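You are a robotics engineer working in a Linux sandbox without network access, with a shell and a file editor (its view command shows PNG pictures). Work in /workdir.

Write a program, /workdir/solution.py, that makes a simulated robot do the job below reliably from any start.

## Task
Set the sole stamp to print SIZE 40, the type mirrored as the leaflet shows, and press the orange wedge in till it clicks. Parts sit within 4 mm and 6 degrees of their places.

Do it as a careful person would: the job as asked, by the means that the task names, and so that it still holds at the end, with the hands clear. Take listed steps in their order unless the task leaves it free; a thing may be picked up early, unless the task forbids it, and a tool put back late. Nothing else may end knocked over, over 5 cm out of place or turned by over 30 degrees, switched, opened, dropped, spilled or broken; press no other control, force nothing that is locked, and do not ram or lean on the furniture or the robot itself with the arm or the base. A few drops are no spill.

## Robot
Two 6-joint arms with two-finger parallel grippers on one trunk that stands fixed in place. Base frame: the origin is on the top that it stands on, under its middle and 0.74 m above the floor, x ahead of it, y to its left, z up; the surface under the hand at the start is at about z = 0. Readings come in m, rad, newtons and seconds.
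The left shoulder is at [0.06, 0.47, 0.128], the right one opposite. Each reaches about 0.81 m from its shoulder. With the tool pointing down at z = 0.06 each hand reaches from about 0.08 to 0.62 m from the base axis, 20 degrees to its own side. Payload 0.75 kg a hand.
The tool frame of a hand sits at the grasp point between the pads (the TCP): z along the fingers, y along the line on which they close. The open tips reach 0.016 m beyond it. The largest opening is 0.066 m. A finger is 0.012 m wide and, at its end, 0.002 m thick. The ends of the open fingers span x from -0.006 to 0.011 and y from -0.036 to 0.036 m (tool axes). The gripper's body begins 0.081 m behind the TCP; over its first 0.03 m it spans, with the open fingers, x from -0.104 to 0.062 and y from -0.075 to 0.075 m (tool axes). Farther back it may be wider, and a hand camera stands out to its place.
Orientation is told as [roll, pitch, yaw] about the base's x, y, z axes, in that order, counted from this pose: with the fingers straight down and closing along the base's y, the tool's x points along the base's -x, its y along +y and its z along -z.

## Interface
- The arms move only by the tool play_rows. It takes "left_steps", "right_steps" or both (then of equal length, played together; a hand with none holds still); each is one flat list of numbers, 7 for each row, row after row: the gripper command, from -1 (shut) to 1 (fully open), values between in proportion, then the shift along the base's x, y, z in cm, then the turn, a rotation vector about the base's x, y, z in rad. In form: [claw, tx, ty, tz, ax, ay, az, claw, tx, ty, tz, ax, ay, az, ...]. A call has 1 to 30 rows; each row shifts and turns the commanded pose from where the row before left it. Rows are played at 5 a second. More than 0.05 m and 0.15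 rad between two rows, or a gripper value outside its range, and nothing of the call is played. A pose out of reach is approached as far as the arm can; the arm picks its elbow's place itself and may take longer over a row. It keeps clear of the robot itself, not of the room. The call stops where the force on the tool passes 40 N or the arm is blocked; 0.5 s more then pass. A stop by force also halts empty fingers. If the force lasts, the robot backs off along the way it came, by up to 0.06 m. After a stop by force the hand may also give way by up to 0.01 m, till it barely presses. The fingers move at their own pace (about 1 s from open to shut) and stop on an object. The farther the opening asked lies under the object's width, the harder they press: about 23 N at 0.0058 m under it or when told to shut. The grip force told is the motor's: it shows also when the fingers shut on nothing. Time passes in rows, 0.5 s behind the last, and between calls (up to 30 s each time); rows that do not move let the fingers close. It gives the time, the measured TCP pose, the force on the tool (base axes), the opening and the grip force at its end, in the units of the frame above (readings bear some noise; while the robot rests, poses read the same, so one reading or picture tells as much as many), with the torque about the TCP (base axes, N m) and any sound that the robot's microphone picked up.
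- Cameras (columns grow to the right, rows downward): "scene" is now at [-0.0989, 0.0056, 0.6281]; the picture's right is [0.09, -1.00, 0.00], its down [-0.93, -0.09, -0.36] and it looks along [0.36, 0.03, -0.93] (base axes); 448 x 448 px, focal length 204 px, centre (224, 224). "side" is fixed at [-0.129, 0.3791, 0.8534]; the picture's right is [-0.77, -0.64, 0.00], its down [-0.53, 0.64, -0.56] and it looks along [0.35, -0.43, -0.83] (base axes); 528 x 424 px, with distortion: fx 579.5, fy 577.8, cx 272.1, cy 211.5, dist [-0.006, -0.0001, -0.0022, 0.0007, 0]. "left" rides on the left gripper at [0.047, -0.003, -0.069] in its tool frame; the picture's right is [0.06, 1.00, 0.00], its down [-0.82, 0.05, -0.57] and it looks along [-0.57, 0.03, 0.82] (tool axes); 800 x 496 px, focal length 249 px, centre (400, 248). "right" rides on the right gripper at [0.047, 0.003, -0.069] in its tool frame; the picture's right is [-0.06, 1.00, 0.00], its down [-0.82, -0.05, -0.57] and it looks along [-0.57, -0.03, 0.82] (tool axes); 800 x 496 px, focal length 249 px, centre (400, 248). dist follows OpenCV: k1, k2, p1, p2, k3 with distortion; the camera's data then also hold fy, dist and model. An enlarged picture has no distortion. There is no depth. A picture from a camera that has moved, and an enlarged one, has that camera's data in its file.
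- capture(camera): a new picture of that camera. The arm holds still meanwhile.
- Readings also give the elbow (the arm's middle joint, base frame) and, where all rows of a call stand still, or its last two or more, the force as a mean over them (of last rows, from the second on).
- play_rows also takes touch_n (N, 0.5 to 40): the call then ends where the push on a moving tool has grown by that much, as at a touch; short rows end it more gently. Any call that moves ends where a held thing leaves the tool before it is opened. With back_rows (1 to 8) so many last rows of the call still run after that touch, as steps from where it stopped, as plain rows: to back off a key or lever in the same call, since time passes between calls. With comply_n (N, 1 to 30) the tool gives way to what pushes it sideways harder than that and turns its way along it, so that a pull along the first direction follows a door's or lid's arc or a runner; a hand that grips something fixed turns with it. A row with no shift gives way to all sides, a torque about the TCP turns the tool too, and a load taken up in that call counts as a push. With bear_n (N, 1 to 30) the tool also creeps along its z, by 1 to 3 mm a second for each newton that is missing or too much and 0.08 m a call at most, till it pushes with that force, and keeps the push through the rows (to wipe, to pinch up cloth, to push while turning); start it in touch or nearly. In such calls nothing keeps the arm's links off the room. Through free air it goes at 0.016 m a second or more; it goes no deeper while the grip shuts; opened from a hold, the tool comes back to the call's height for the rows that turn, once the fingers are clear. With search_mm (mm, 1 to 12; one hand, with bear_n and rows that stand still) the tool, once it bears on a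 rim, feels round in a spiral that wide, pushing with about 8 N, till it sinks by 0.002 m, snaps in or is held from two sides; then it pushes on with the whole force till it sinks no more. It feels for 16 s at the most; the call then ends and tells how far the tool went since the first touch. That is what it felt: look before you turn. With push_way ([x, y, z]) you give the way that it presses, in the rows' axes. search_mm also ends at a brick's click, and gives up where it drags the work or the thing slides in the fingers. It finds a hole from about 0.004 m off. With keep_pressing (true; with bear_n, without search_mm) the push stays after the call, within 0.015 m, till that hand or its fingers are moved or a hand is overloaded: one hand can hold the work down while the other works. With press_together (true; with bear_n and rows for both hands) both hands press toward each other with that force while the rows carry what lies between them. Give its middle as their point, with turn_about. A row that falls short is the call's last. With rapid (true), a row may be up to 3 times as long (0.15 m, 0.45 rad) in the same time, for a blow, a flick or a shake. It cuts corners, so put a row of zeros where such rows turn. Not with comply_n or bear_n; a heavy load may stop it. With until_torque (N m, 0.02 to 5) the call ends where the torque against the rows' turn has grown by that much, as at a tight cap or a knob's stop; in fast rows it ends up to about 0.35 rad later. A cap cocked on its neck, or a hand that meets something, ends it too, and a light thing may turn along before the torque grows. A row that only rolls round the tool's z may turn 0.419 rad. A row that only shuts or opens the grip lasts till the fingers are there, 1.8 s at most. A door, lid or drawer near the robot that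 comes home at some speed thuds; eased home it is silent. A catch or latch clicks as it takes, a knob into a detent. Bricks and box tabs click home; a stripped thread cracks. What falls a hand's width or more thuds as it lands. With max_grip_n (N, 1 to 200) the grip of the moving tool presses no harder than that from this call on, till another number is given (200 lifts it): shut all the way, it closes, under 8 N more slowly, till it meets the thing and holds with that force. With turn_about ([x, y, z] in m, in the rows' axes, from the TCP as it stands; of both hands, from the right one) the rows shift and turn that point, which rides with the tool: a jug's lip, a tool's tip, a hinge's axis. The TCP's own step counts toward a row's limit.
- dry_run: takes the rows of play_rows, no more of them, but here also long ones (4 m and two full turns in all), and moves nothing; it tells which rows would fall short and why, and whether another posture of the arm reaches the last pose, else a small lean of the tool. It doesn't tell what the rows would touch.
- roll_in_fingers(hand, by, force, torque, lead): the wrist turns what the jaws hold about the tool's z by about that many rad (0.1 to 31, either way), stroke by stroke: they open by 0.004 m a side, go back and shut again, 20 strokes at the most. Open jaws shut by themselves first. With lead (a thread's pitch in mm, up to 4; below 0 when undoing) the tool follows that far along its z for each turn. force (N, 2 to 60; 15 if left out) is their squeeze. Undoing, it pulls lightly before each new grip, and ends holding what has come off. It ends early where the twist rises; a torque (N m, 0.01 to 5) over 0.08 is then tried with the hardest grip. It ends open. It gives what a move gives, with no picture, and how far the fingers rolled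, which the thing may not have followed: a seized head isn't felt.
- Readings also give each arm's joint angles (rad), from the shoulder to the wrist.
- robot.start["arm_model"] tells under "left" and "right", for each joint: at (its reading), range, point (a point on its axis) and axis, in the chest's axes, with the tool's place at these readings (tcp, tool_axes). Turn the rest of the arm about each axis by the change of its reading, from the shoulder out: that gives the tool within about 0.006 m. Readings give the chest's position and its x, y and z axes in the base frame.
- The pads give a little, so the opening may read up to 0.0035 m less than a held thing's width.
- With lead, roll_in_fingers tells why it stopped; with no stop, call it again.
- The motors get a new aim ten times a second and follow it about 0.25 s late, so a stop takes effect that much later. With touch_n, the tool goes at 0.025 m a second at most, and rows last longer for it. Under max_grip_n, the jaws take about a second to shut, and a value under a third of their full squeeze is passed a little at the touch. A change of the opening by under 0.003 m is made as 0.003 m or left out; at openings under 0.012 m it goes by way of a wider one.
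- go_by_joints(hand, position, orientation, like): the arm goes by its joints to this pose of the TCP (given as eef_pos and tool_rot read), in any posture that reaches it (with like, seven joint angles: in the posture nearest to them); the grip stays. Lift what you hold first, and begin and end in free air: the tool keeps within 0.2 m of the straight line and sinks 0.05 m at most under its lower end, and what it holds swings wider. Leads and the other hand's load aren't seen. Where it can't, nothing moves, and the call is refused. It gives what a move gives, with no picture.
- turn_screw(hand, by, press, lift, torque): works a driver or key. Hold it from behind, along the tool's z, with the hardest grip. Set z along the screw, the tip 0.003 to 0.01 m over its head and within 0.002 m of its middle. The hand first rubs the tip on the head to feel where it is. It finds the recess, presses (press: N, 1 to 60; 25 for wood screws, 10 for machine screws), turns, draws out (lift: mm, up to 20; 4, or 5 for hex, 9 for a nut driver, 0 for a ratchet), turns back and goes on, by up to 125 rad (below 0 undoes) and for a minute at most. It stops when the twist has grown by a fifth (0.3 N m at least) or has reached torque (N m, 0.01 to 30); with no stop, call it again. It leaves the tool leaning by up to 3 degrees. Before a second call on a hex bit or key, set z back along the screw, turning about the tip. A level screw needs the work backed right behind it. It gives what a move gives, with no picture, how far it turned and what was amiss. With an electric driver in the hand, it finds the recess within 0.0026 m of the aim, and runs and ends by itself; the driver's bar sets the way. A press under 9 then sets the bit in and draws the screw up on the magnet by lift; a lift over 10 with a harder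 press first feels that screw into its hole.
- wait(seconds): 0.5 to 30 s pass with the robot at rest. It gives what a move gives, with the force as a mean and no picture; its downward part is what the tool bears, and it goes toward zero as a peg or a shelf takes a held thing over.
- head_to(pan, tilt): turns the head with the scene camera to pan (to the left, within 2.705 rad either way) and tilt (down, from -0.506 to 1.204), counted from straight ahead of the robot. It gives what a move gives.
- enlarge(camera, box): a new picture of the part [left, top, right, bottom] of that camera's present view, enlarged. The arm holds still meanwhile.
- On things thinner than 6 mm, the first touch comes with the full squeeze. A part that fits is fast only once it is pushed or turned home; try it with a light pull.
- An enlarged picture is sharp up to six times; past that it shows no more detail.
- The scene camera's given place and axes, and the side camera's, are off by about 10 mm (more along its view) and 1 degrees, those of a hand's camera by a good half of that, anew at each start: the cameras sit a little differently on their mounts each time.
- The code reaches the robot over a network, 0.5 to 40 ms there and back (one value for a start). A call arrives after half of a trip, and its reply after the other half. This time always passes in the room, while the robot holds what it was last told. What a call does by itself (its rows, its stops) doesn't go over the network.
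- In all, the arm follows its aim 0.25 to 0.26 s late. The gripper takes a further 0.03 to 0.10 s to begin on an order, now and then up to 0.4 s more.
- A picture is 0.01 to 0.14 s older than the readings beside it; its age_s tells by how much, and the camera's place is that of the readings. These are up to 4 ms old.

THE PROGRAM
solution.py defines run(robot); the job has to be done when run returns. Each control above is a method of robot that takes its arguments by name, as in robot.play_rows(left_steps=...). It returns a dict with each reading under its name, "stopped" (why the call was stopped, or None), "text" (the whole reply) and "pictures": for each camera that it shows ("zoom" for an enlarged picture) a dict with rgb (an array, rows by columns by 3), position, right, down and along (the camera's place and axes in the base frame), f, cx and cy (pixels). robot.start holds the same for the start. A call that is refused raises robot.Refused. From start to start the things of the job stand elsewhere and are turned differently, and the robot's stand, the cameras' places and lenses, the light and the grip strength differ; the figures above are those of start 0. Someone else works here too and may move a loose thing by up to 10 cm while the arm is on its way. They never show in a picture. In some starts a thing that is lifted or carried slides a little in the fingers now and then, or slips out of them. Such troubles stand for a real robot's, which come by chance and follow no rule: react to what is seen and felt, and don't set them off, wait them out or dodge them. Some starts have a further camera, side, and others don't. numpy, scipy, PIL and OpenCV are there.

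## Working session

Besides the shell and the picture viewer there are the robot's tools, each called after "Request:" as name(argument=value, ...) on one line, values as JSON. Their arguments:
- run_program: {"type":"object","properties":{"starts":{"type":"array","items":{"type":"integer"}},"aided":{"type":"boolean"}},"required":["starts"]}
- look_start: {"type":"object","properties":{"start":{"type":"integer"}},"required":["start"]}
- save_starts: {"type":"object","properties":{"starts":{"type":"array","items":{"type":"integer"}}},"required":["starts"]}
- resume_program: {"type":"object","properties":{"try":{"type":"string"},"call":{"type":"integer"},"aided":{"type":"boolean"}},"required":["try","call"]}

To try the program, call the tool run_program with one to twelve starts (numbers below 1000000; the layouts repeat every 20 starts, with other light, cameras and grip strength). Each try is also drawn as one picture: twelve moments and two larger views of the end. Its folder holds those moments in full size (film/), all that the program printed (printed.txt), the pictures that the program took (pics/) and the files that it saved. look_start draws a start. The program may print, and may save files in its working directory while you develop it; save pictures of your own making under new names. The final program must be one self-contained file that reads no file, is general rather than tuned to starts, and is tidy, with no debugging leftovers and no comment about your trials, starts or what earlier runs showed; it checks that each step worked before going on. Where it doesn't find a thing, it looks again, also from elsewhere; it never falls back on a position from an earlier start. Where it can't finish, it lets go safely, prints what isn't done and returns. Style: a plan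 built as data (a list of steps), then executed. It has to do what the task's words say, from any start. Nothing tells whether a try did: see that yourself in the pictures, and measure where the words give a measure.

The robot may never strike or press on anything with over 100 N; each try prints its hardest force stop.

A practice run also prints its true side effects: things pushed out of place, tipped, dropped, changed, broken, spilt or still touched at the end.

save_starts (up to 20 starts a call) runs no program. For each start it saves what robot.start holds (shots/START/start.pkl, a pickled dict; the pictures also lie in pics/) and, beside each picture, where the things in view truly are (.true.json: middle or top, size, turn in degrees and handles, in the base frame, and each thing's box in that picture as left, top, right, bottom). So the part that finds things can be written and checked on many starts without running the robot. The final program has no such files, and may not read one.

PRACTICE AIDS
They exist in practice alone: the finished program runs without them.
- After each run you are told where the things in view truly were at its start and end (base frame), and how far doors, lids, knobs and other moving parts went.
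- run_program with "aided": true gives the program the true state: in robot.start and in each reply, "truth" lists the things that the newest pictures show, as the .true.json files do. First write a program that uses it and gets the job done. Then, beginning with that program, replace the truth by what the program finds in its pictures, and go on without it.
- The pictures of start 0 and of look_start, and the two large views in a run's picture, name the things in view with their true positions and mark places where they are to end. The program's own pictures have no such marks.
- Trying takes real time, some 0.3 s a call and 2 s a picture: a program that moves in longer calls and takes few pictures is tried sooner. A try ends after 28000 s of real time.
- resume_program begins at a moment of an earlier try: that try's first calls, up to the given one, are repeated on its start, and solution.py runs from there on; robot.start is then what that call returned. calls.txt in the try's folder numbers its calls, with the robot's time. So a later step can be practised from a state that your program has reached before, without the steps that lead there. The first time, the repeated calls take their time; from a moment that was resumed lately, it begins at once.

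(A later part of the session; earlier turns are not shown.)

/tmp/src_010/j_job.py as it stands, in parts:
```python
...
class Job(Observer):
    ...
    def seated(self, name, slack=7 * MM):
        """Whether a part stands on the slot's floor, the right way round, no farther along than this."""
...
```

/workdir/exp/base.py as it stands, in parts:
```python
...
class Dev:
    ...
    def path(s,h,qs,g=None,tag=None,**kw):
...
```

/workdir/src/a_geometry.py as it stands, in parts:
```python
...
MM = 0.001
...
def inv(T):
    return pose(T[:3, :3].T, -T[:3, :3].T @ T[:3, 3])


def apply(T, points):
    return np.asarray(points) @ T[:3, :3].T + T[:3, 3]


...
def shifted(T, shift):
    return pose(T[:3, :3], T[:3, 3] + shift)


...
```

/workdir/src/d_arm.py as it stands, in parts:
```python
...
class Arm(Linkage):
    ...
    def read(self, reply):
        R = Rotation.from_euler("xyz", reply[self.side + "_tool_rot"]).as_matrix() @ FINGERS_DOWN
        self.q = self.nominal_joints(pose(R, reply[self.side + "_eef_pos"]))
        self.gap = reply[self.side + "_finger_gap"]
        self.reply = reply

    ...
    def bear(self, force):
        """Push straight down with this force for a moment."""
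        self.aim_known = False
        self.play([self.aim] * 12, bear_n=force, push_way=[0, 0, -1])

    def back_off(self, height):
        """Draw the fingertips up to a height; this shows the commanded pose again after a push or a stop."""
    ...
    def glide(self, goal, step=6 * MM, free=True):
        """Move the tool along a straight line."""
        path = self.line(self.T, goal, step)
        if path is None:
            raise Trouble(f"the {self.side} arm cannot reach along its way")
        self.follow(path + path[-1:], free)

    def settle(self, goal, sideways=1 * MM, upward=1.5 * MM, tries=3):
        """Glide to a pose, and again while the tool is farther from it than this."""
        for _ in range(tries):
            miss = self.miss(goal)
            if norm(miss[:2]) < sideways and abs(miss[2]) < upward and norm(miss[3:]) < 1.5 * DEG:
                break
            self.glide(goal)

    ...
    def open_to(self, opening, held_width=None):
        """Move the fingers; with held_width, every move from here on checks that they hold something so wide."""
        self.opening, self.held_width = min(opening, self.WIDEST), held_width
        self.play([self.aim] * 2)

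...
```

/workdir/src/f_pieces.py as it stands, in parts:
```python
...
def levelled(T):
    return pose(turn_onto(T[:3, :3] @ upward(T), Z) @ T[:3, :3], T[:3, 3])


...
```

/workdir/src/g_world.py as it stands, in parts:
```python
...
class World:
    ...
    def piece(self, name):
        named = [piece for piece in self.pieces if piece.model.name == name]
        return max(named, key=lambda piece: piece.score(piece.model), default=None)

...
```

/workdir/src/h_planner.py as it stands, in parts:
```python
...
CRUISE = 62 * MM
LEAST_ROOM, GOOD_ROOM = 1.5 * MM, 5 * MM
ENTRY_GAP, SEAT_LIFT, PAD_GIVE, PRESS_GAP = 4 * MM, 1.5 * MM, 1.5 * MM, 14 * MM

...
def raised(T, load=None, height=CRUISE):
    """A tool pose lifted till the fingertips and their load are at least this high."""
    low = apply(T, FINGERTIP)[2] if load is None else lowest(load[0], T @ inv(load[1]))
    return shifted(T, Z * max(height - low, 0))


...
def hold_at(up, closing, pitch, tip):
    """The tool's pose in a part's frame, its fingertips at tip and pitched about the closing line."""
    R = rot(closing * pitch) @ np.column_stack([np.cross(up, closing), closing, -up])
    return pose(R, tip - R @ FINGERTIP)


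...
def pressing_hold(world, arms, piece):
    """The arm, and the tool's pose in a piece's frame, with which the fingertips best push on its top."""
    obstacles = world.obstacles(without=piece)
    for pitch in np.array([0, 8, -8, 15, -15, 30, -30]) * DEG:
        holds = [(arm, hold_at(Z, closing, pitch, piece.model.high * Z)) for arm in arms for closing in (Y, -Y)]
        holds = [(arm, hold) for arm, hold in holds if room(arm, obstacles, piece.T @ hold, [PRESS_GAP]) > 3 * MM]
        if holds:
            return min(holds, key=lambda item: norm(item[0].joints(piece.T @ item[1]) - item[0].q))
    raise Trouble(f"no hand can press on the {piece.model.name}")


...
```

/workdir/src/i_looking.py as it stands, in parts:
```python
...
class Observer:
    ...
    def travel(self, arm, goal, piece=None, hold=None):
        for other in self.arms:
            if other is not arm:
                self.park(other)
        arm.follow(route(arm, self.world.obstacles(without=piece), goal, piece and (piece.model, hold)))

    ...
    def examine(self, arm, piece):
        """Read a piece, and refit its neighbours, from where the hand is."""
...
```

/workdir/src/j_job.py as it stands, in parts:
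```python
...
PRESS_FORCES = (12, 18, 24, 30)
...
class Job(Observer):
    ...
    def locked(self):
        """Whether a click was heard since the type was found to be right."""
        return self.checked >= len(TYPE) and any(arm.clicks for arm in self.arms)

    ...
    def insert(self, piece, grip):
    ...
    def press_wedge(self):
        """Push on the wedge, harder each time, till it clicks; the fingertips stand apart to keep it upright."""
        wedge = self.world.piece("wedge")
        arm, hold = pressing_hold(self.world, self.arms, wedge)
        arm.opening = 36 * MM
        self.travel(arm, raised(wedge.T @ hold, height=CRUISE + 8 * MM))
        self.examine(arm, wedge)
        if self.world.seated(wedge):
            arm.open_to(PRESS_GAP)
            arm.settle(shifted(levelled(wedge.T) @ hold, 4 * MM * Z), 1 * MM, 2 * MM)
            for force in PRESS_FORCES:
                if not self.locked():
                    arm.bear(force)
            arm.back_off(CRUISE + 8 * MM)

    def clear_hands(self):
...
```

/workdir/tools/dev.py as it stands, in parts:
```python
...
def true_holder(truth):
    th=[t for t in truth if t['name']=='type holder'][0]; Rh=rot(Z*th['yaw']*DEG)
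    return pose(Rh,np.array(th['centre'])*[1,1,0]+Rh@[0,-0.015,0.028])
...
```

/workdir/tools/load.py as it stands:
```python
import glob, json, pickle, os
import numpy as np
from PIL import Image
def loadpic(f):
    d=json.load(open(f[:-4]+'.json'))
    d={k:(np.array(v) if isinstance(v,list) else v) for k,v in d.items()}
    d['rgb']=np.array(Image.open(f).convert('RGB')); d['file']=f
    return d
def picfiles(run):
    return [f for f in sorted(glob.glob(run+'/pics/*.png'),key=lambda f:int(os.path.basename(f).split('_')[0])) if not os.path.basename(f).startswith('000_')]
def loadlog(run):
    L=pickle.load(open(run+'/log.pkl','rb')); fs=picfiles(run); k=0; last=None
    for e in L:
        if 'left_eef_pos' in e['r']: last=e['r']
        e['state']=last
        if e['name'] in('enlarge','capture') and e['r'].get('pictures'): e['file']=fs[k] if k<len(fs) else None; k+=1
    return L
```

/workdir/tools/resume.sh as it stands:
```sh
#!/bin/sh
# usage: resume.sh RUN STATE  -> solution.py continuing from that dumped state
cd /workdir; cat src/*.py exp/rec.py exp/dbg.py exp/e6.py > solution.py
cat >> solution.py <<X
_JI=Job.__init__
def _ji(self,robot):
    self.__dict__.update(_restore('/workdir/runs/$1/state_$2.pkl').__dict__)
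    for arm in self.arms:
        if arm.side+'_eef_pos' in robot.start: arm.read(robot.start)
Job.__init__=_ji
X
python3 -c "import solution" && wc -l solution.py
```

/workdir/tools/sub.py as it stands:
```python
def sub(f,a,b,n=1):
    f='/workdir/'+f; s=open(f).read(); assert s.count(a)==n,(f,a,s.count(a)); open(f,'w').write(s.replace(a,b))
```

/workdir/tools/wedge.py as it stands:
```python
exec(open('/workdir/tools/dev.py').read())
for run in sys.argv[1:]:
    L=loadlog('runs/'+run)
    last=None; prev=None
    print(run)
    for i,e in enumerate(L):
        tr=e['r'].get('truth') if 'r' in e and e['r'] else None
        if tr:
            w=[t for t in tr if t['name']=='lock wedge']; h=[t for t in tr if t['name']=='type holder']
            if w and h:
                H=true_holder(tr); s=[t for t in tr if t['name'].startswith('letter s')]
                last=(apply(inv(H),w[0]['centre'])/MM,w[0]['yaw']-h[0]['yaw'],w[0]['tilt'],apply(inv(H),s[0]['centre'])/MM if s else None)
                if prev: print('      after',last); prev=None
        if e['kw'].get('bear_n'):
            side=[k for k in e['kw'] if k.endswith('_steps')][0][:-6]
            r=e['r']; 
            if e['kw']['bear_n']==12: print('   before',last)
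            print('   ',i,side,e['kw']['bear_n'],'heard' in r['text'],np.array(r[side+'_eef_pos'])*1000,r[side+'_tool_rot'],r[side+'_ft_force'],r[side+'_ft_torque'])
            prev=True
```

```bash
cd /workdir && python3 tools/wedge.py 016_start29 016_start30 016_start32 016_start34 016_start36 016_start38 016_start40 016_start44 | cut -c1-150; grep -n "wedge" runs/016_start37/trace.txt | head -20; ls runs/016_start37 runs/016_start37/film
```

```text
016_start29
   before (array([51.37, -0.3 ,  6.  ]), 180.0, 2, array([34.12, -0.9 ,  1.  ]))
    338 left 12 False [297.6 -37.6  66. ] [0.0, -0.018, -2.967] [3.8, -5.7, 15.2] [0.3, 0.14, -0.05]
      after (array([52.36, -0.44,  5.  ]), 180.0, 1, array([34.12, -0.9 ,  1.  ]))
    339 left 18 True [297.2 -37.4  65. ] [0.007, -0.016, -2.967] [0.6, -0.1, 20.6] [0.44, 0.19, -0.04]
      after (array([52.36, -0.44,  5.  ]), 180.0, 0, array([34.12, -0.9 ,  1.  ]))
016_start30
   before (array([52.62,  0.48,  6.  ]), 180.0, 4, array([33.4 , -0.18,  1.  ]))
    265 left 12 False [260.1 -47.8  65.4] [-0.047, 0.002, 1.705] [1.3, -3.3, 14.2] [0.21, 0.16, -0.1]
      after (array([52.62,  0.48,  6.  ]), 180.0, 7, array([33.4 , -0.18,  1.  ]))
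    266 left 18 False [260.3 -48.8  65.4] [-0.051, 0.016, 1.704] [0.5, 0.4, 20.5] [0.3, 0.24, -0.12]
      after (array([53.62,  0.36,  6.  ]), 180.0, 8, array([33.4 , -0.18,  1.  ]))
    267 left 24 False [261.1 -51.3  64.9] [-0.053, 0.032, 1.703] [-0.5, 2.6, 25.5] [0.27, 0.33, -0.12]
      after (array([54.61,  0.23,  5.  ]), 180.0, 31, array([33.4 , -0.18,  1.  ]))
    268 left 30 False [262.7 -61.7  61.4] [-0.063, 0.089, 1.702] [1.2, -5.6, 27.6] [-0.01, 0.2, -0.08]
      after (array([49.52, -0.15,  5.  ]), 180.0, 1, array([33.4 , -0.18,  1.  ]))
   before (array([51.51, -0.39,  6.  ]), 180.0, 8, array([33.4 , -0.18,  1.  ]))
    276 left 12 False [260.7 -52.5  64.7] [-0.049, 0.013, 1.703] [1.1, -5.3, 13.7] [0.05, 0.13, -0.11]
      after (array([53.49, -0.64,  6.  ]), 180.0, 13, array([33.4 , -0.18,  1.  ]))
    277 left 18 False [261.1 -55.1  64.6] [-0.054, 0.035, 1.702] [1.6, -6.0, 21.2] [0.09, 0.26, -0.04]
      after (array([53.49, -0.64,  6.  ]), 180.0, 16, array([33.4 , -0.18,  1.  ]))
    278 left 24 False [261.2 -56.2  64.6] [-0.056, 0.042, 1.702] [0.4, -4.1, 26.2] [0.1, 0.25, -0.11]
      after (array([53.62,  0.36,  5.  ]), 180.0, 35, array([32.41, -0.06,  1.  ]))
    279 left 30 False [263.2 -66.1  57.5] [-0.064, 0.098, 1.698] [1.3, -6.8, 29.6] [0.01, 0.22, -0.06]
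      after (array([49.52, -0.15,  6.  ]), 180.0, 8, array([32.41, -0.06,  1.  ]))
   before (array([52.5 , -0.51,  6.  ]), 179.0, 10, array([33.4 , -0.18,  1.  ]))
    289 left 12 False [260.2 -53.4  64.8] [-0.054, 0.021, 1.691] [2.7, -5.6, 13.4] [0.0, 0.15, -0.05]
      after (array([53.49, -0.64,  6.  ]), 180.0, 14, array([33.4 , -0.18,  1.  ]))
    290 left 18 False [260.8 -55.3  64.7] [-0.058, 0.036, 1.689] [2.1, -4.6, 20.6] [0.06, 0.25, -0.03]
      after (array([53.49, -0.64,  6.  ]), 180.0, 17, array([33.4 , -0.18,  1.  ]))
    291 left 24 False [260.7 -56.2  64.6] [-0.061, 0.049, 1.69] [1.4, -3.7, 26.1] [0.14, 0.29, -0.1]
      after (array([53.49, -0.64,  5.  ]), 180.0, 36, array([32.41, -0.06,  1.  ]))
    292 left 30 False [262.  -67.3  56.9] [-0.071, 0.105, 1.685] [2.0, -7.4, 31.5] [-0.02, 0.22, -0.02]
      after (array([49.52, -0.15,  6.  ]), 180.0, 12, array([32.41, -0.06,  1.  ]))
   before (array([51.51, -0.39,  5.  ]), 180.0, 5, array([33.4 , -0.18,  1.  ]))
    301 left 12 False [258.7 -47.1  64.9] [-0.042, -0.009, 1.695] [2.2, -5.7, 14.9] [0.15, 0.2, -0.08]
      after (array([52.5 , -0.51,  5.  ]), 180.0, 1, array([33.4 , -0.18,  1.  ]))
    302 left 18 True [258.9 -47.1  64.4] [-0.046, 0.003, 1.695] [1.7, -1.5, 20.4] [0.2, 0.27, -0.09]
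      after (array([51.51, -0.39,  5.  ]), 180.0, 0, array([33.4 , -0.18,  1.  ]))
016_start32
   before (array([52.15,  0.97,  5.  ]), -180.0, 2, array([34.69,  1.2 ,  1.  ]))
    398 left 12 True [154.   52.8  67.3] [-0.001, 0.016, -1.346] [-0.2, 1.6, 14.2] [0.28, 0.07, 0.01]
      after (array([52.15,  0.97,  5.  ]), -180.0, 0, array([34.69,  1.2 ,  1.  ]))
016_start34
   before (array([50.2 ,  0.01,  5.  ]), 181.0, 6, array([33.08, -0.08,  1.  ]))
    325 right 12 False [348.6 -30.6  66. ] [-0.028, 0.003, 1.466] [3.0, 4.8, 14.0] [-0.2, 0.23, 0.04]
      after (array([50.2 ,  0.01,  5.  ]), 181.0, 7, array([33.08, -0.08,  1.  ]))
    326 right 18 False [348.7 -30.2  66.1] [-0.033, -0.007, 1.466] [1.7, 2.6, 20.2] [-0.32, 0.34, 0.06]
      after (array([50.2 ,  0.01,  6.  ]), 180.0, 8, array([33.08, -0.08,  1.  ]))
    327 right 24 False [349.1 -29.8  66.1] [-0.036, -0.014, 1.466] [-0.3, -0.4, 25.9] [-0.43, 0.43, 0.04]
      after (array([49.21, -0.12,  6.  ]), 180.0, 9, array([33.08, -0.08,  1.  ]))
    328 right 30 False [349.4 -29.3  66.1] [-0.04, -0.019, 1.466] [-2.2, -4.3, 33.9] [-0.61, 0.58, 0.09]
      after (array([52.31, -0.74,  6.  ]), 180.0, 1, array([34.08,  0.04,  1.  ]))
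   before (array([51.19,  0.13,  5.  ]), 179.0, 2, array([34.08,  0.04,  1.  ]))
    335 right 12 True [348.7 -32.6  65.5] [-0.024, -0.005, 1.442] [-0.1, 1.2, 15.1] [-0.14, 0.18, 0.05]
      after (array([52.19,  0.25,  5.  ]), 179.0, 0, array([34.08,  0.04,  1.  ]))
016_start36
   before (array([51.98,  0.22,  5.  ]), 0.0, 0, array([33.31,  1.02,  1.  ]))
    238 left 12 True [132.   50.8  67.2] [-0.014, -0.047, 0.286] [0.2, 3.9, 13.1] [0.07, 0.17, -0.03]
      after (array([51.98,  0.22,  5.  ]), 0.0, 0, array([33.31,  1.02,  1.  ]))
016_start38
   before (array([52.69, -1.53,  6.  ]), 180.0, 2, array([34.66, -1.07,  1.  ]))
    353 left 12 False [393.4  47.2  66.7] [0.045, -0.024, -0.347] [0.1, -1.0, 15.5] [0.17, 0.28, 0.06]
      after (array([52.07,  0.37,  5.  ]), 180.0, 2, array([34.36, -0.12,  1.  ]))
    354 left 18 True [393.3  47.9  65.7] [0.043, -0.028, -0.347] [-2.1, 2.2, 19.7] [0.33, 0.36, 0.07]
      after (array([52.07,  0.37,  5.  ]), 180.0, 0, array([34.36, -0.12,  1.  ]))
016_start40
   before (array([51.77,  0.51,  6.  ]), 180.0, 0, array([33.66,  0.4 ,  1.  ]))
    246 left 12 False [184.4  21.6  66.1] [0.053, -0.002, -2.99] [0.2, 0.4, 13.7] [0.41, -0.02, -0.04]
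      after (array([51.77,  0.51,  5.  ]), 180.0, 0, array([33.66,  0.4 ,  1.  ]))
    247 left 18 True [184.7  21.9  65.5] [0.059, -0.002, -2.99] [-0.8, 3.3, 19.1] [0.51, 0.04, -0.03]
      after (array([51.77,  0.51,  5.  ]), 180.0, 0, array([33.66,  0.4 ,  1.  ]))
016_start44
   before (array([50.67, -0.15,  5.  ]), -180.0, 6, array([34.03, -0.37,  1.  ]))
    263 left 12 False [308.3  40.8  65.8] [0.029, -0.016, -1.049] [0.1, -0.5, 13.8] [0.24, 0.18, 0.04]
      after (array([50.67, -0.15,  6.  ]), -180.0, 7, array([34.03, -0.37,  1.  ]))
    264 left 18 False [308.6  40.3  65.9] [0.03, -0.023, -1.049] [-1.1, 4.3, 20.2] [0.32, 0.28, 0.03]
      after (array([50.14, -1.  ,  6.  ]), -180.0, 9, array([32.65, -0.68,  1.  ]))
    265 left 24 False [308.8  39.8  66. ] [0.03, -0.03, -1.049] [-2.0, 2.9, 25.7] [0.47, 0.33, -0.01]
      after (array([49.29, -0.47,  6.  ]), -180.0, 10, array([32.65, -0.68,  1.  ]))
    266 left 30 False [309.4  39.1  66. ] [0.03, -0.037, -1.05] [-3.8, 7.2, 32.3] [0.6, 0.47, -0.02]
      after (array([52.9 , -0.36,  6.  ]), -180.0, 1, array([34.88, -0.9 ,  1.  ]))
   before (array([51.52, -0.68,  5.  ]), -180.0, 1, array([34.03, -0.37,  1.  ]))
    275 left 12 True [307.3  44.9  65.4] [0.035, 0.0, -1.058] [-1.0, 0.9, 13.3] [0.13, 0.11, 0.01]
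      after (array([52.37, -1.21,  5.  ]), -180.0, 0, array([34.03, -0.37,  1.  ]))
29:[41]   survey wedge [416.  304.1  16. ] up[1 0 0] lean0.0 hd170.9 wedge:x+1=0.95 wedge:x-1=0.68 wedge:z-1=0.60 True ERR[-4.   5.1  0. ] tilt 90/90
229:[247] PLAN wedge left down [440. 288.  17.] up[0 0 1] lean0.0 hd42.0 pitch 38 tip [0.  0.  5.5] open 36 cost 0.1
230:[252] examined wedge [416.5 303.2  16. ] up[1 0 0] lean0.0 hd173.5 wedge:x+1=1.01 wedge:x-1=0.31 moved [ 0.5 -0.9  0.  -0.  -0.   6.6] ERR[-3.5  4.2  0. ] tilt 90/90 
239:[263] PLAN wedge left slot pitch 10 tip [0. 0. 7.] open 36 cost 1.3
240:[265] examined wedge [439.4 287.   17. ] up[0 0 1] lean0.0 hd41.3 wedge:z+1=0.89 wedge:z-1=-0.06 moved [ -1.1  -0.4   0.    0.   -0.  -11.5] ERR[-4.6  3.   0. ] tilt 0/0 
254:[282]   kept wedge moved [ 0.  -0.3 -0.1  4.4  8.1  3.5] ERR[-1.1  3.  -0.8] tilt 0/0 inholder [2.4 0.1 4.9] up[0 0 1] lean0.5 hd0.2
259:[286]   kept wedge moved [-0.1  0.2 -0.   0.6  1.2 -0.6] ERR[-1.2  4.3 -0.9] tilt 0/0 inholder [ 2.2 -0.   4.9] up[0 0 1] lean0.6 hd0.2
271:[297]   kept wedge moved [-1.  -3.4 -0.1  1.3 -0.2 -0.9] ERR[-1.2  3.9 -0.9] tilt 0/0 inholder [ 5.8 -0.   4.8] up[0 0 1] lean0.6 hd0.1
283:[308]   kept wedge moved [ 0.6  1.4  0.  -0.3 -0.1 -8.4] ERR[-0.8  3.9 -1. ] tilt 0/0 inholder [4.3 0.1 4.8] up[0 0 1] lean0.6 hd-0.4
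295:[320]   kept wedge moved [ 0.1 -0.   0.  -0.3 -0.4  8.7] ERR[-0.7  3.9 -0.8] tilt 0/0 inholder [4.3 0.2 4.8] up[0 0 1] lean0.6 hd0.1
307:[332]   kept wedge moved [-0.3  0.3  0.  -0.1 -0.  -7.1] ERR[-1.2  3.1 -0.6] tilt 0/0 inholder [ 4.1 -0.2  4.8] up[0 0 1] lean0.6 hd-0.3
319:[344]   kept wedge moved [ 0.6  1.1 -0.2  4.4 -1.  -2.1] ERR[-0.7  4.  -0.9] tilt 0/0 inholder [2.8 0.  4.6] up[0 0 1] lean0.7 hd-0.4
331:[356]   kept wedge moved [-0.3 -1.2  0.1 -2.7  0.6 12.1] ERR[-0.5  4.  -0.9] tilt 0/0 inholder [4.1 0.1 4.7] up[0 0 1] lean0.6 hd0.3
343:[368]   kept wedge moved [ 0.2  1.4  0.1 -1.6  1.2 -0.7] ERR[-0.7  2.9 -0.8] tilt 0/0 inholder [ 2.7 -0.1  4.8] up[0 0 1] lean0.6 hd0.3
runs/016_start37:
calls.txt
film
film.png
log.pkl
pics
printed.txt
solution.py
state_000.pkl
state_035.pkl
state_063.pkl
state_085.pkl
state_108.pkl
state_127.pkl
state_146.pkl
state_160.pkl
state_175.pkl
state_196.pkl
state_201.pkl
state_204.pkl
state_223.pkl
state_243.pkl
state_247.pkl
state_263.pkl
state_282.pkl
state_295.pkl
state_306.pkl
state_318.pkl
state_330.pkl
state_342.pkl
state_354.pkl
state_366.pkl
state_378.pkl
trace.txt

runs/016_start37/film:
00_0s.png
01_24s.png
02_76s.png
03_104s.png
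04_155s.png
05_206s.png
06_292s.png
07_379s.png
08_474s.png
09_590s.png
10_815s.png
11_911s.png
```

```bash
cd /workdir && cat tools/sub.py && cp -r src /tmp/src_before_grip_press && python3 - <<'E'
import sys; sys.path.insert(0,'tools')
from sub import sub
sub('src/j_job.py','''        """Push on the wedge, harder each time, till it clicks; the fingertips stand apart to keep it upright."""
        wedge = self.world.piece("wedge")
        arm, hold = pressing_hold(self.world, self.arms, wedge)
        arm.opening = 36 * MM
        self.travel(arm, raised(wedge.T @ hold, height=CRUISE + 8 * MM))
        self.examine(arm, wedge)
        if self.world.seated(wedge):
            arm.open_to(PRESS_GAP)
            arm.settle(shifted(levelled(wedge.T) @ hold, 4 * MM * Z), 1 * MM, 2 * MM)
            for force in PRESS_FORCES:
                if not self.locked():
                    arm.bear(force)
            arm.back_off(CRUISE + 8 * MM)
''','''        """Push the wedge down, harder each time, till it clicks; the fingers hold it upright meanwhile."""
        wedge = self.world.piece("wedge")
        arm, hold = pressing_hold(self.world, self.arms, wedge)
        arm.opening = PRESS_GAP
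        self.travel(arm, raised(wedge.T @ hold, height=CRUISE + 8 * MM))
        self.examine(arm, wedge)
        if self.world.seated(wedge):
            goal = levelled(wedge.T) @ hold
            arm.settle(shifted(goal, 12 * MM * Z), 1 * MM, 3 * MM)
            arm.glide(goal, 4 * MM, free=False)
            arm.settle(goal, 1 * MM, tries=2)
            arm.open_to(0.0)
            for force in PRESS_FORCES:
                if not self.locked():
                    arm.bear(force)
            arm.open_to(PRESS_GAP)
            arm.back_off(CRUISE + 8 * MM)
''')
sub('src/h_planner.py','4 * MM, 1.5 * MM, 1.5 * MM, 14 * MM','4 * MM, 1.5 * MM, 1.5 * MM, 36 * MM')
sub('src/h_planner.py','hold_at(Z, closing, pitch, piece.model.high * Z))','hold_at(Z, closing, pitch, (piece.model.high - 9 * MM) * Z))')
sub('src/h_planner.py','[PRESS_GAP]) > 3 * MM]','[PRESS_GAP]) > 2 * MM]')
E
sh tools/resume.sh 016_start37 282; sed -n 278,286p runs/016_start37/calls.txt | cut -c1-200
```

```text
def sub(f,a,b,n=1):
    f='/workdir/'+f; s=open(f).read(); assert s.count(a)==n,(f,a,s.count(a)); open(f,'w').write(s.replace(a,b))
2289 solution.py
278 718.5 s play_rows
279 720.4 s play_rows
280 721.6 s play_rows
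281 723.3 s play_rows
282 723.3 s enlarge
283 730.7 s play_rows
284 732.2 s play_rows
285 738.6 s play_rows
286 738.6 s enlarge
```

Request:
resume_program(try="016_start37", call=282, aided=true)

```text
start 37: the program ran to its end; ended at 768 s after 16 calls; force stops 0; side effects: none; picture: runs/017_start37/film.png
truly, at the start (base frame, m): type holder middle [0.378, -0.008, 0.014], turned -107.0 degrees; letter z type middle [0.346, -0.267, 0.021], turned -79.0 degrees; letter s type middle [0.265, -0.111, 0.008], turned -26.0 degrees; letter e type middle [0.377, -0.166, 0.021], turned -90.0 degrees; letter i type middle [0.438, -0.202, 0.006], turned 77.0 degrees; figure four type middle [0.362, 0.345, 0.013], turned 121.0 degrees; figure nought type middle [0.337, 0.162, 0.021], turned -82.0 degrees; type spacer middle [0.351, 0.299, 0.02], turned 155.0 degrees; lock wedge middle [0.42, 0.299, 0.016], turned 1.0 degrees; letter l type middle [0.305, -0.22, 0.021], turned -90.0 degrees; figure seven type middle [0.377, 0.22, 0.021], turned -90.0 degrees; letter r type middle [0.377, -0.22, 0.021], turned -90.0 degrees; figure board middle [0.335, 0.22, 0.004], turned -90.0 degrees; letter board middle [0.335, -0.22, 0.004], turned -90.0 degrees; figure three type middle [0.305, 0.274, 0.021], turned -90.0 degrees; stamp leaflet middle [0.596, -0.032, 0.133], turned -86.0 degrees
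truly, at the end (base frame, m): type holder middle [0.378, -0.008, 0.014], turned -107.0 degrees; letter z type middle [0.362, -0.009, 0.029], turned 73.0 degrees; letter s type middle [0.354, -0.036, 0.029], turned 74.0 degrees; letter e type middle [0.366, 0.005, 0.029], turned -107.0 degrees; letter i type middle [0.358, -0.023, 0.029], turned 74.0 degrees; figure four type middle [0.374, 0.031, 0.029], turned -107.0 degrees; figure nought type middle [0.378, 0.047, 0.029], turned 73.0 degrees; type spacer middle [0.37, 0.017, 0.028], turned 73.0 degrees; lock wedge middle [0.349, -0.053, 0.033], turned -107.0 degrees; figure three type middle [0.305, 0.274, 0.021], turned -90.0 degrees; letter l type middle [0.305, -0.22, 0.021], turned -90.0 degrees; figure board middle [0.335, 0.22, 0.004], turned -90.0 degrees; letter board middle [0.335, -0.22, 0.004], turned -90.0 degrees; figure seven type middle [0.377, 0.22, 0.021], turned -90.0 degrees; letter r type middle [0.377, -0.22, 0.021], turned -90.0 degrees; folded blue t-shirt middle [0.305, 0.788, 0.037], turned -89.0 degrees
Done: the type is set and the wedge has clicked in.
cpu 2
```

```bash
cd /workdir && cat > tools/wedge.py <<'E'
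exec(open('/workdir/tools/dev.py').read())
for run in sys.argv[1:]:
    L=loadlog('runs/'+run); print(run)
    idx=[i for i,e in enumerate(L) if e['kw'].get('bear_n')]
    show=sorted({j for i in idx for j in range(i-2,i+3) if 0<=j<len(L)})
    for i in show:
        e=L[i]; r=e['r']; tr=r.get('truth') or []
        w=[t for t in tr if t['name']=='lock wedge']; h=[t for t in tr if t['name']=='type holder']
        ks=[k for k in e['kw'] if k.endswith('_steps')]
        if not(w and h and ks): continue
        side=ks[0][:-6]; H=true_holder(tr)
        print('  ',i,side,e['kw'].get('bear_n','  '),'CLICK' if 'heard' in r['text'] else '     ',apply(inv(H),w[0]['centre'])/MM,'tilt',w[0]['tilt'],np.array(r[side+'_eef_pos'])*1000,r[side+'_ft_force'],'gap',r[side+'_finger_gap'],r[side+'_grip_force'])
E
python3 tools/wedge.py 017_start37; cat runs/017_start37/trace.txt | cut -c1-200
```

```text
017_start37
   7 right          [52.47  0.72  6.  ] tilt 0 [353.4 -55.   56.9] [0.6, 1.0, 3.4] gap 0.0359 0.0
   8 right          [52.47  0.72  6.  ] tilt 0 [352.2 -55.8  55.2] [-3.7, -3.1, 1.7] gap 0.0208 26.4
   9 right 12 CLICK [51.51  0.42  5.  ] tilt 1 [352.9 -55.4  53.6] [-0.4, -0.3, 15.4] gap 0.0208 25.7
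   10 right          [51.51  0.42  5.  ] tilt 0 [353.  -54.9  52.7] [3.1, 5.3, 0.0] gap 0.0359 0.1
   11 right          [51.51  0.42  5.  ] tilt 0 [351.3 -57.7  76.1] [1.0, 1.0, -5.2] gap 0.0359 0.1
[286]   holder moved [ 0.2  1.  -0.1 -1.7 -2.   0.4]
[286]   kept wedge moved [-0.1  0.2 -0.1  1.7  2.  -0.7] ERR[-1.   4.2 -0.9] tilt 0/0 inholder [2.2 0.  4.8] up[0 0 1] lean0.7 hd0.2
[286]   kept Z moved [-0.1  0.1 -0.   1.7  2.  -7.7] ERR[-1.7  3.5  0.1] tilt 0/0 inholder [-0.2 -0.4  1. ] up[0 0 1] lean0.7 hd-0.4
[286]   kept I moved [ 0.   0.  -0.   1.7  2.  -5.5] ERR[-0.9  3.7  0.1] tilt 0/0 inholder [-0.1  0.4  0.9] up[0 0 1] lean0.7 hd-0.4
[286]   kept S moved [-0.   0.1 -0.   1.7  2.  -5.3] ERR[-0.8  3.7  0.1] tilt 0/0 inholder [-0.   0.2  0.9] up[0 0 1] lean0.7 hd-1.0
[288]   settled [ 0.7  0.6 -0.5  2.1 -2.7 -4.2]
[289]   contact glide miss [ 0.7  0.   1.3 -0.3 -4.  -2.6] F [0.6 1.  3.4]
[289]   settled [ 0.7  0.   1.3 -0.3 -4.  -2.6]
[290]   gap 20.8 asked 0 force 26.4
[291]   HEARD ['heard: snap']
[291]   bear 12 [349.3 -46.3  55.1] [-0.4, -0.3, 15.4] clicks 1
[292]   gap 35.9 asked 36 force 0.1
[294]   back_off [346.4 -53.   84.5]
[294] CHECK ('0', '4', 'spacer', 'E', 'Z', 'I', 'S', 'wedge')
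[296]   holder moved [-0.3  0.6  0.2  1.2 -7.9  0.5]
[296]   kept 0 moved [-0.1 -0.   0.   0.9  1.2  3.6] ERR[-1.8  4.5  0.3] tilt 0/0 inholder [ 0.1 -0.1  1. ] up[0 0 1] lean1.1 hd0.3
[296]   kept 4 moved [-0.1 -0.   0.   0.9  1.2  0.9] ERR[-2.8  3.9  0.3] tilt 0/0 inholder [ 0.4 -0.4  1. ] up[0 0 1] lean1.1 hd0.3
[296]   kept spacer moved [0. 0. 0. 0. 0. 0.] ERR[-2.4  4.1 -0.2] tilt 1/0 inholder [ 0.2 -0.1 -0.5] up[0 0 1] lean0.2 hd-180.0
[296]   kept E moved [-0.1 -0.1  0.   0.9  1.2 -0.9] ERR[-1.4  4.2  0.3] tilt 0/0 inholder [0.4 0.3 1. ] up[0 0 1] lean1.1 hd0.0
[296]   kept Z moved [ 0.2 -0.7  0.  -1.2  7.9  8.7] ERR[-1.8  3.4  0.3] tilt 0/0 inholder [0.4 0.  1. ] up[0 0 1] lean1.1 hd0.1
[296]   kept I moved [ 0.1 -0.6  0.1 -1.2  7.9 10.2] ERR[-1.   3.7  0.3] tilt 0/0 inholder [0.5 0.7 1. ] up[0 0 1] lean1.1 hd0.2
[296]   kept S moved [ 0.  -0.7  0.1 -1.3  7.9 16.3] ERR[-1.1  3.6  0.3] tilt 0/0 inholder [0.7 0.4 1. ] up[0 0 1] lean1.1 hd-0.1
[296]   kept wedge moved [-0.1 -1.2  0.2 -1.2  7.9 -0. ] ERR[-1.4  2.6  0.3] tilt 0/0 inholder [3.4 0.2 5. ] up[0 0 1] lean1.1 hd0.2
```

```bash
cd /workdir && for r in 30 34 44; do echo $r; ls runs/016_start$r | grep state | tail -7 | tr '\n' ' '; grep -n "bear 12" runs/016_start$r/trace.txt | head -1; done; tail -42 runs/016_start34/trace.txt | cut -c1-220; cat runs/016_start34/printed.txt
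```

```text
30
state_245.pkl state_260.pkl state_270.pkl state_282.pkl state_295.pkl state_304.pkl state_309.pkl 267:[265]   bear 12 [262.6 -50.8  67.3] [1.3, -3.3, 14.2] clicks 0
34
state_318.pkl state_330.pkl state_337.pkl state_341.pkl state_347.pkl state_350.pkl state_356.pkl 304:[325]   bear 12 [352.7 -32.6  68.6] [3.0, 4.8, 14.0] clicks 0
44
state_219.pkl state_224.pkl state_238.pkl state_256.pkl state_268.pkl state_277.pkl state_279.pkl 258:[263]   bear 12 [307.3  37.8  67.6] [0.1, -0.5, 13.8] clicks 0
[323]   gap 14.2 asked 14 force 0.0
[324]   settled [ 0.7  0.   0.6 -1.2 -4.  -6.8]
[325]   bear 12 [352.7 -32.6  68.6] [3.0, 4.8, 14.0] clicks 0
[326]   bear 18 [352.8 -32.2  68.7] [1.7, 2.6, 20.2] clicks 0
[327]   bear 24 [353.2 -31.8  68.7] [-0.3, -0.4, 25.9] clicks 0
[328]   bear 30 [353.5 -31.4  68.7] [-2.2, -4.3, 33.9] clicks 0
[330]   back_off [349.1 -43.1  71.5]
[332]   holder moved [ 0.2  0.2  0.5 -7.5  1.6  1.9]
[332]   kept wedge moved [ -0.2  -1.   -0.4   7.5  -1.7 -25.6] ERR[ 4.6 -0.6 -0.3] tilt 0/0 inholder [ 3.  -0.4  5.2] up[0 0 1] lean0.6 hd-0.2
[332]   kept Z moved [-0.2 -1.2 -0.   7.5 -1.6 -4.3] ERR[ 3.9 -1.2  0.7] tilt 0/0 inholder [ 0.7 -0.   1. ] up[0 0 1] lean0.6 hd-0.5
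[332]   kept I moved [ -0.2  -1.4  -0.1   7.5  -1.7 -27.7] ERR[ 4.1 -1.5  0.7] tilt 0/0 inholder [1.1 0.  1.1] up[0 0 1] lean0.6 hd-0.5
[332]   kept S moved [-0.7 -1.1 -0.3  7.5 -1.5 13.1] ERR[ 4.3 -1.2  0.7] tilt 0/0 inholder [1.4 0.  1.1] up[0 0 1] lean0.6 hd-1.2
[333]   gap 14.2 asked 14 force 0.2
[334]   settled [-0.1  0.7  1.4 10.  -7.3 -4.4]
[335]   HEARD ['heard: snap']
[335]   bear 12 [352.8 -34.6  68.1] [-0.1, 1.2, 15.1] clicks 1
[337]   back_off [350.2 -43.9  80.8]
[337] CHECK ('0', '4', 'spacer', 'E', 'Z', 'I', 'S', 'wedge')
[341]   holder moved [ 0.4 -3.  -0.8 -3.2 -0.1 -1.2]
[341]   kept 0 moved [ 0.1 -0.2  0.   0.6 -2.  -3.7] ERR[ 5.5 -3.9 -0.1] tilt 0/0 inholder [ 0.  -0.8  0.9] up[0 0 1] lean0.5 hd0.6
[341]   kept 4 moved [-0.2 -0.2  0.   0.6 -2.   0.6] ERR[ 5.3 -4.2 -0.1] tilt 0/0 inholder [ 0.5 -0.7  1. ] up[0 0 1] lean0.5 hd0.3
[341]   kept spacer moved [-0.   3.4 -0.  -0.7 -3.6  2. ] ERR[ 5.8  0.4 -0.6] tilt 0/0 inholder [-3.5 -0.7 -0.5] up[0 0 1] lean0.5 hd0.1
[341]   kept E moved [-0.1 -0.3  0.   0.6 -2.  -2.6] ERR[ 4.8 -3.5 -0.1] tilt 0/0 inholder [0.4 0.4 1. ] up[0 0 1] lean0.5 hd-0.0
[341]   kept Z moved [ 0.4 -0.  -0.   3.2  0.1 11.1] ERR[ 4.7 -4.2 -0.1] tilt 0/0 inholder [0.7 0.4 1. ] up[0 0 1] lean0.5 hd0.2
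[341]   kept I moved [ 0.2  0.7 -0.1  3.2  0.1  9.2] ERR[ 4.7 -3.8 -0.1] tilt 0/0 inholder [0.4 0.2 1. ] up[0 0 1] lean0.5 hd0.0
[341]   kept S moved [ 0.2  0.7 -0.1  3.2  0.1 -4. ] ERR[ 4.9 -3.5 -0.1] tilt 0/0 inholder [0.7 0.1 1. ] up[0 0 1] lean0.5 hd-1.4
[341]   kept wedge moved [ 0.2  0.1 -0.2  3.2  0.1 -2.8] ERR[ 4.1 -3.4 -0.1] tilt 0/0 inholder [ 2.9 -0.3  5. ] up[0 0 1] lean0.5 hd-0.3
[341] TROUBLE the row is not as it should be
[341] LETGO None
[347]   gone spacer
[347] CHECK ('0', '4', 'spacer', 'E', 'Z', 'I', 'S', 'wedge')
[350]   holder moved [-0.1  0.1 -0.1 -0.7  2.2  0.5]
[350]   kept 0 moved [-0.1 -0.   0.1  0.7 -2.2  2.4] ERR[ 5.2 -3.8 -0.2] tilt 0/0 inholder [ 0.1 -0.8  1. ] up[0 0 1] lean0.6 hd0.7
[350]   kept 4 moved [ 0.1  0.   0.   0.7 -2.2 -2.9] ERR[ 5.2 -4.1 -0.2] tilt 0/0 inholder [ 0.5 -0.6  1. ] up[0 0 1] lean0.6 hd0.2
[350]   kept E moved [-0.  -0.1  0.   0.7 -2.2  1.2] ERR[ 4.7 -3.5 -0.2] tilt 0/0 inholder [0.5 0.4 1. ] up[0 0 1] lean0.6 hd0.0
[350]   kept Z moved [-0.   0.2 -0.   0.7 -2.2  0.2] ERR[ 4.6 -3.9 -0.2] tilt 0/0 inholder [0.5 0.3 1. ] up[0 0 1] lean0.6 hd0.2
[350]   kept I moved [-0.1  0.  -0.   0.7 -2.2 -1.1] ERR[ 4.6 -3.7 -0.2] tilt 0/0 inholder [0.4 0.1 1. ] up[0 0 1] lean0.6 hd-0.0
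[350]   kept S moved [-0.  -0.  -0.   0.7 -2.2 -1.7] ERR[ 4.7 -3.4 -0.2] tilt 0/0 inholder [0.8 0.1 1. ] up[0 0 1] lean0.6 hd-1.5
[350]   kept wedge moved [-0.   0.  -0.1  0.7 -2.2  0.3] ERR[ 4.  -3.3 -0.2] tilt 0/0 inholder [ 2.9 -0.3  5. ] up[0 0 1] lean0.6 hd-0.3
[350] TROUBLE the row is not as it should be
[350] LETGO None
[356] LETGO None
Trouble: the E is not where it was
Trouble: the row is not as it should be
Trouble: the row is not as it should be
Not done: check the locked row
cpu 179
```

```bash
cd /workdir && grep -h "BELIED" runs/016_start*/trace.txt | cut -c1-170; echo; grep "kept spacer.*inholder" runs/016_start*/trace.txt | sed -e 's/runs.016_//' -e 's/trace.txt//' -e 's/ERR.*inholder//' | awk '{print}' | cut -c1-130 | head -70
```

```text
[109]   BELIED 0 moved [0. 0. 0. 0. 0. 0.] ERR[ 1.8 11.3 -0.1] tilt 1/0 inholder [0. 0. 1.] up[0 0 1] lean0.0 hd-0.0
[46]   BELIED 7 moved [0. 0. 0. 0. 0. 0.] ERR[ 5.7 -2.7  0. ] tilt 0/0 
[61]   BELIED 4 moved [0. 0. 0. 0. 0. 0.] ERR[-5.5  5.4 -2. ] tilt 90/0 

start29/:[163]   kept spacer moved [ 0.2  0.3  0.  -6.9 -1.1 -0.1]  [ 0.7 -0.3 -0.5] up[0 0 1] lean0.4 hd180.0
start29/:[210]   kept spacer moved [ 0.3  0.   0.1  3.6 -2.3 -9. ]  [ 0.5 -0.3 -0.4] up[0 0 1] lean0.3 hd179.5
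start29/:[241]   kept spacer moved [-0.4 -0.1 -0.1 -1.8  5.3  0.1]  [ 0.9 -0.2 -0.6] up[0 0 1] lean0.3 hd179.5
start29/:[258]   kept spacer moved [ 0.7  0.   0.   0.1 -0.4  7.9]  [ 0.2 -0.2 -0.5] up[0 0 1] lean0.3 hd179.9
start29/:[273]   kept spacer moved [0. 0. 0. 0. 0. 0.]  [ 0.2 -0.2 -0.5] up[0 0 1] lean0.3 hd179.9
start29/:[275]   kept spacer moved [0. 0. 0. 0. 0. 0.]  [ 0.2 -0.2 -0.5] up[0 0 1] lean0.3 hd179.9
start29/:[298]   kept spacer moved [0. 0. 0. 0. 0. 0.]  [ 0.2 -0.2 -0.5] up[0 0 1] lean0.3 hd179.9
start29/:[345]   kept spacer moved [0. 0. 0. 0. 0. 0.]  [ 0.2 -0.2 -0.5] up[0 0 1] lean0.3 hd179.9
start30/:[99]   kept spacer moved [-0.3 -0.3 -0.1 -3.4  3.3  1.5]  [ 0.3 -0.4 -0.6] up[0 0 1] lean0.3 hd0.1
start30/:[130]   kept spacer moved [ 0.1 -0.1  0.2  9.8 -4.3  0. ]  [ 0.4 -0.3 -0.4] up[0 0 1] lean0.4 hd0.1
start30/:[177]   kept spacer moved [0. 0. 0. 0. 0. 0.]  [ 0.4 -0.3 -0.4] up[0 0 1] lean0.4 hd0.1
start30/:[209]   kept spacer moved [ 0.1  0.  -0.1 -2.1 -2.2 -3.6]  [ 0.4 -0.2 -0.4] up[0 0 1] lean0.3 hd-0.1
start30/:[226]   kept spacer moved [0. 0. 0. 0. 0. 0.]  [ 0.4 -0.2 -0.4] up[0 0 1] lean0.3 hd-0.1
start30/:[230]   kept spacer moved [0. 0. 0. 0. 0. 0.]  [ 0.4 -0.2 -0.4] up[0 0 1] lean0.3 hd-0.1
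start30/:[309]   kept spacer moved [  0.5   0.5  -0.2 -10.4  10.3   3.1]  [-0.1  0.4 -0.6] up[0 0 1] lean0.5 hd0.1
start32/:[218]   kept spacer moved [ 0.   0.4 -0.  -2.  10.6  5.2]  [ 0.5 -0.1 -0.5] up[0 0 1] lean0.6 hd-179.7
start32/:[236]   kept spacer moved [-0.  -0.1  0.   0.5 -7.5  5.8]  [ 0.4 -0.  -0.5] up[0 0 1] lean0.2 hd-179.4
start32/:[284]   kept spacer moved [0. 0. 0. 0. 0. 0.]  [ 0.4 -0.  -0.5] up[0 0 1] lean0.2 hd-179.4
start32/:[338]   kept spacer moved [  0.1  -0.3   0.   -1.1  -2.5 -14.3]  [ 0.1 -0.1 -0.5] up[0 0 1] lean0.2 hd179.8
start32/:[358]   kept spacer moved [0. 0. 0. 0. 0. 0.]  [ 0.1 -0.1 -0.5] up[0 0 1] lean0.2 hd179.8
start32/:[363]   kept spacer moved [ 0.2  1.4 -0.  -0.6  6.1  4.4]  [ 1.4 -0.6 -0.5] up[0 0 1] lean0.4 hd-179.9
start32/:[402]   kept spacer moved [ 0.4 -1.  -0.1  4.3  0.8 -4.5]  [ 0.3 -0.8 -0.6] up[0 0 1] lean0.4 hd179.8
start34/:[130]   kept spacer moved [-0.4 -0.3  0.1  5.9  0.5  1.4]  [ 0.9 -0.3 -0.4] up[0 0 1] lean0.3 hd0.1
start34/:[222]   kept spacer moved [0. 0. 0. 0. 0. 0.]  [ 0.9 -0.3 -0.4] up[0 0 1] lean0.3 hd0.1
start34/:[243]   kept spacer moved [ 0.1  0.9 -0.2 -8.  -6.7  0.6]  [-0.  -0.3 -0.5] up[0 0 1] lean0.4 hd0.1
start34/:[262]   kept spacer moved [ 0.1  0.1  0.   0.7  0.9 -2.4]  [-0.1 -0.2 -0.5] up[0 0 1] lean0.3 hd-0.0
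start34/:[279]   kept spacer moved [0. 0. 0. 0. 0. 0.]  [-0.1 -0.2 -0.5] up[0 0 1] lean0.3 hd-0.0
start34/:[284]   kept spacer moved [0. 0. 0. 0. 0. 0.]  [-0.1 -0.2 -0.5] up[0 0 1] lean0.3 hd-0.0
start34/:[341]   kept spacer moved [-0.   3.4 -0.  -0.7 -3.6  2. ]  [-3.5 -0.7 -0.5] up[0 0 1] lean0.5 hd0.1
start36/:[97]   kept spacer moved [ 0.2  0.4  0.  -5.8 -3.  -7.9]  [ 0.8 -0.3 -0.5] up[0 0 1] lean0.4 hd179.5
start36/:[145]   kept spacer moved [0. 0. 0. 0. 0. 0.]  [ 0.8 -0.3 -0.5] up[0 0 1] lean0.4 hd179.5
start36/:[164]   kept spacer moved [ 0.  -0.2  0.   4.9  1.  -2.1]  [ 0.8 -0.1 -0.5] up[0 0 1] lean0.1 hd179.4
start36/:[184]   kept spacer moved [ 0.1  0.   0.   1.8  0.6 14.1]  [ 0.7 -0.1 -0.5] up[0 0 1] lean0.1 hd-179.8
start36/:[200]   kept spacer moved [0. 0. 0. 0. 0. 0.]  [ 0.7 -0.1 -0.5] up[0 0 1] lean0.1 hd-179.8
start36/:[202]   kept spacer moved [ 0.6  0.4 -0.1 -3.2  6.2 -1.5]  [ 0.1 -0.3 -0.6] up[0 0 1] lean0.3 hd-179.8
start36/:[244]   kept spacer moved [0. 0. 0. 0. 0. 0.]  [ 0.1 -0.3 -0.6] up[0 0 1] lean0.3 hd-179.8
start37/:[108]   kept spacer moved [-0.3  0.1 -0.  -0.6  3.7 -4.8]  [ 0.4 -0.3 -0.5] up[0 0 1] lean0.2 hd179.7
start37/:[127]   kept spacer moved [ 0.  -0.   0.1  5.6 -3.9  3.1]  [ 0.4 -0.3 -0.4] up[0 0 1] lean0.3 hd179.9
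start37/:[146]   kept spacer moved [0. 0. 0. 0. 0. 0.]  [ 0.4 -0.3 -0.4] up[0 0 1] lean0.3 hd179.9
start37/:[196]   kept spacer moved [ 0.2  0.2 -0.1 -2.7  1.5  2.5]  [ 0.2 -0.1 -0.5] up[0 0 1] lean0.2 hd-180.0
start37/:[243]   kept spacer moved [0. 0. 0. 0. 0. 0.]  [ 0.2 -0.1 -0.5] up[0 0 1] lean0.2 hd-180.0
start37/:[247]   kept spacer moved [0. 0. 0. 0. 0. 0.]  [ 0.2 -0.1 -0.5] up[0 0 1] lean0.2 hd-180.0
start38/:[99]   kept spacer moved [-0.2  0.5 -0.1 -4.7 -2.3  7. ]  [-0.1  0.4 -0.6] up[0 0 1] lean0.3 hd0.4
start38/:[176]   kept spacer moved [ 0.5 -0.2  0.1  3.5  2.9 -7.5]  [ 0.4  0.4 -0.5] up[0 0 1] lean0.1 hd-0.0
start38/:[218]   kept spacer moved [-0.5  0.1 -0.1 -0.7 -3.1 -1.9]  [-0.2  0.4 -0.6] up[0 0 1] lean0.2 hd-0.1
start38/:[281]   kept spacer moved [0. 0. 0. 0. 0. 0.]  [-0.2  0.4 -0.6] up[0 0 1] lean0.2 hd-0.1
start38/:[318]   kept spacer moved [0. 0. 0. 0. 0. 0.]  [-0.2  0.4 -0.6] up[0 0 1] lean0.2 hd-0.1
start38/:[320]   kept spacer moved [0. 0. 0. 0. 0. 0.]  [-0.2  0.4 -0.6] up[0 0 1] lean0.2 hd-0.1
start38/:[358]   kept spacer moved [0. 0. 0. 0. 0. 0.]  [-0.2  0.4 -0.6] up[0 0 1] lean0.2 hd-0.1
start40/:[119]   kept spacer moved [-0.3  0.3  0.1 -2.5 -3.1  0.1]  [ 0.9 -0.3 -0.4] up[0 0 1] lean0.2 hd0.0
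start40/:[139]   kept spacer moved [ 0.5 -0.   0.1 -0.6 -3.  -2.2]  [ 0.4 -0.3 -0.4] up[0 0 1] lean0.4 hd-0.1
start40/:[154]   kept spacer moved [-0.  -0.1 -0.1 -0.1  3.1 16.8]  [ 0.5 -0.2 -0.4] up[0 0 1] lean0.3 hd0.8
start40/:[187]   kept spacer moved [  0.2  -0.    0.    1.3  -1.3 -15.8]  [ 0.3 -0.2 -0.4] up[0 0 1] lean0.3 hd-0.1
start40/:[205]   kept spacer moved [0. 0. 0. 0. 0. 0.]  [ 0.3 -0.2 -0.4] up[0 0 1] lean0.3 hd-0.1
start40/:[209]   kept spacer moved [0. 0. 0. 0. 0. 0.]  [ 0.3 -0.2 -0.4] up[0 0 1] lean0.3 hd-0.1
start40/:[253]   kept spacer moved [0. 0. 0. 0. 0. 0.]  [ 0.3 -0.2 -0.4] up[0 0 1] lean0.3 hd-0.1
start44/:[102]   kept spacer moved [ 0.   0.6  0.1 -7.6  4.   4.7]  [ 0.9 -0.3 -0.4] up[0 0 1] lean0.5 hd0.3
start44/:[147]   kept spacer moved [0. 0. 0. 0. 0. 0.]  [ 0.9 -0.3 -0.4] up[0 0 1] lean0.5 hd0.3
start44/:[186]   kept spacer moved [0. 0. 0. 0. 0. 0.]  [ 0.9 -0.3 -0.4] up[0 0 1] lean0.5 hd0.3
start44/:[202]   kept spacer moved [ 0.2 -0.6 -0.1  7.5  0.6 -5.8]  [ 0.3 -0.2 -0.5] up[0 0 1] lean0.3 hd-0.1
start44/:[219]   kept spacer moved [0. 0. 0. 0. 0. 0.]  [ 0.3 -0.2 -0.5] up[0 0 1] lean0.3 hd-0.1
start44/:[224]   kept spacer moved [0. 0. 0. 0. 0. 0.]  [ 0.3 -0.2 -0.5] up[0 0 1] lean0.3 hd-0.1
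start44/:[279]   kept spacer moved [0. 0. 0. 0. 0. 0.]  [ 0.3 -0.2 -0.5] up[0 0 1] lean0.3 hd-0.1
```

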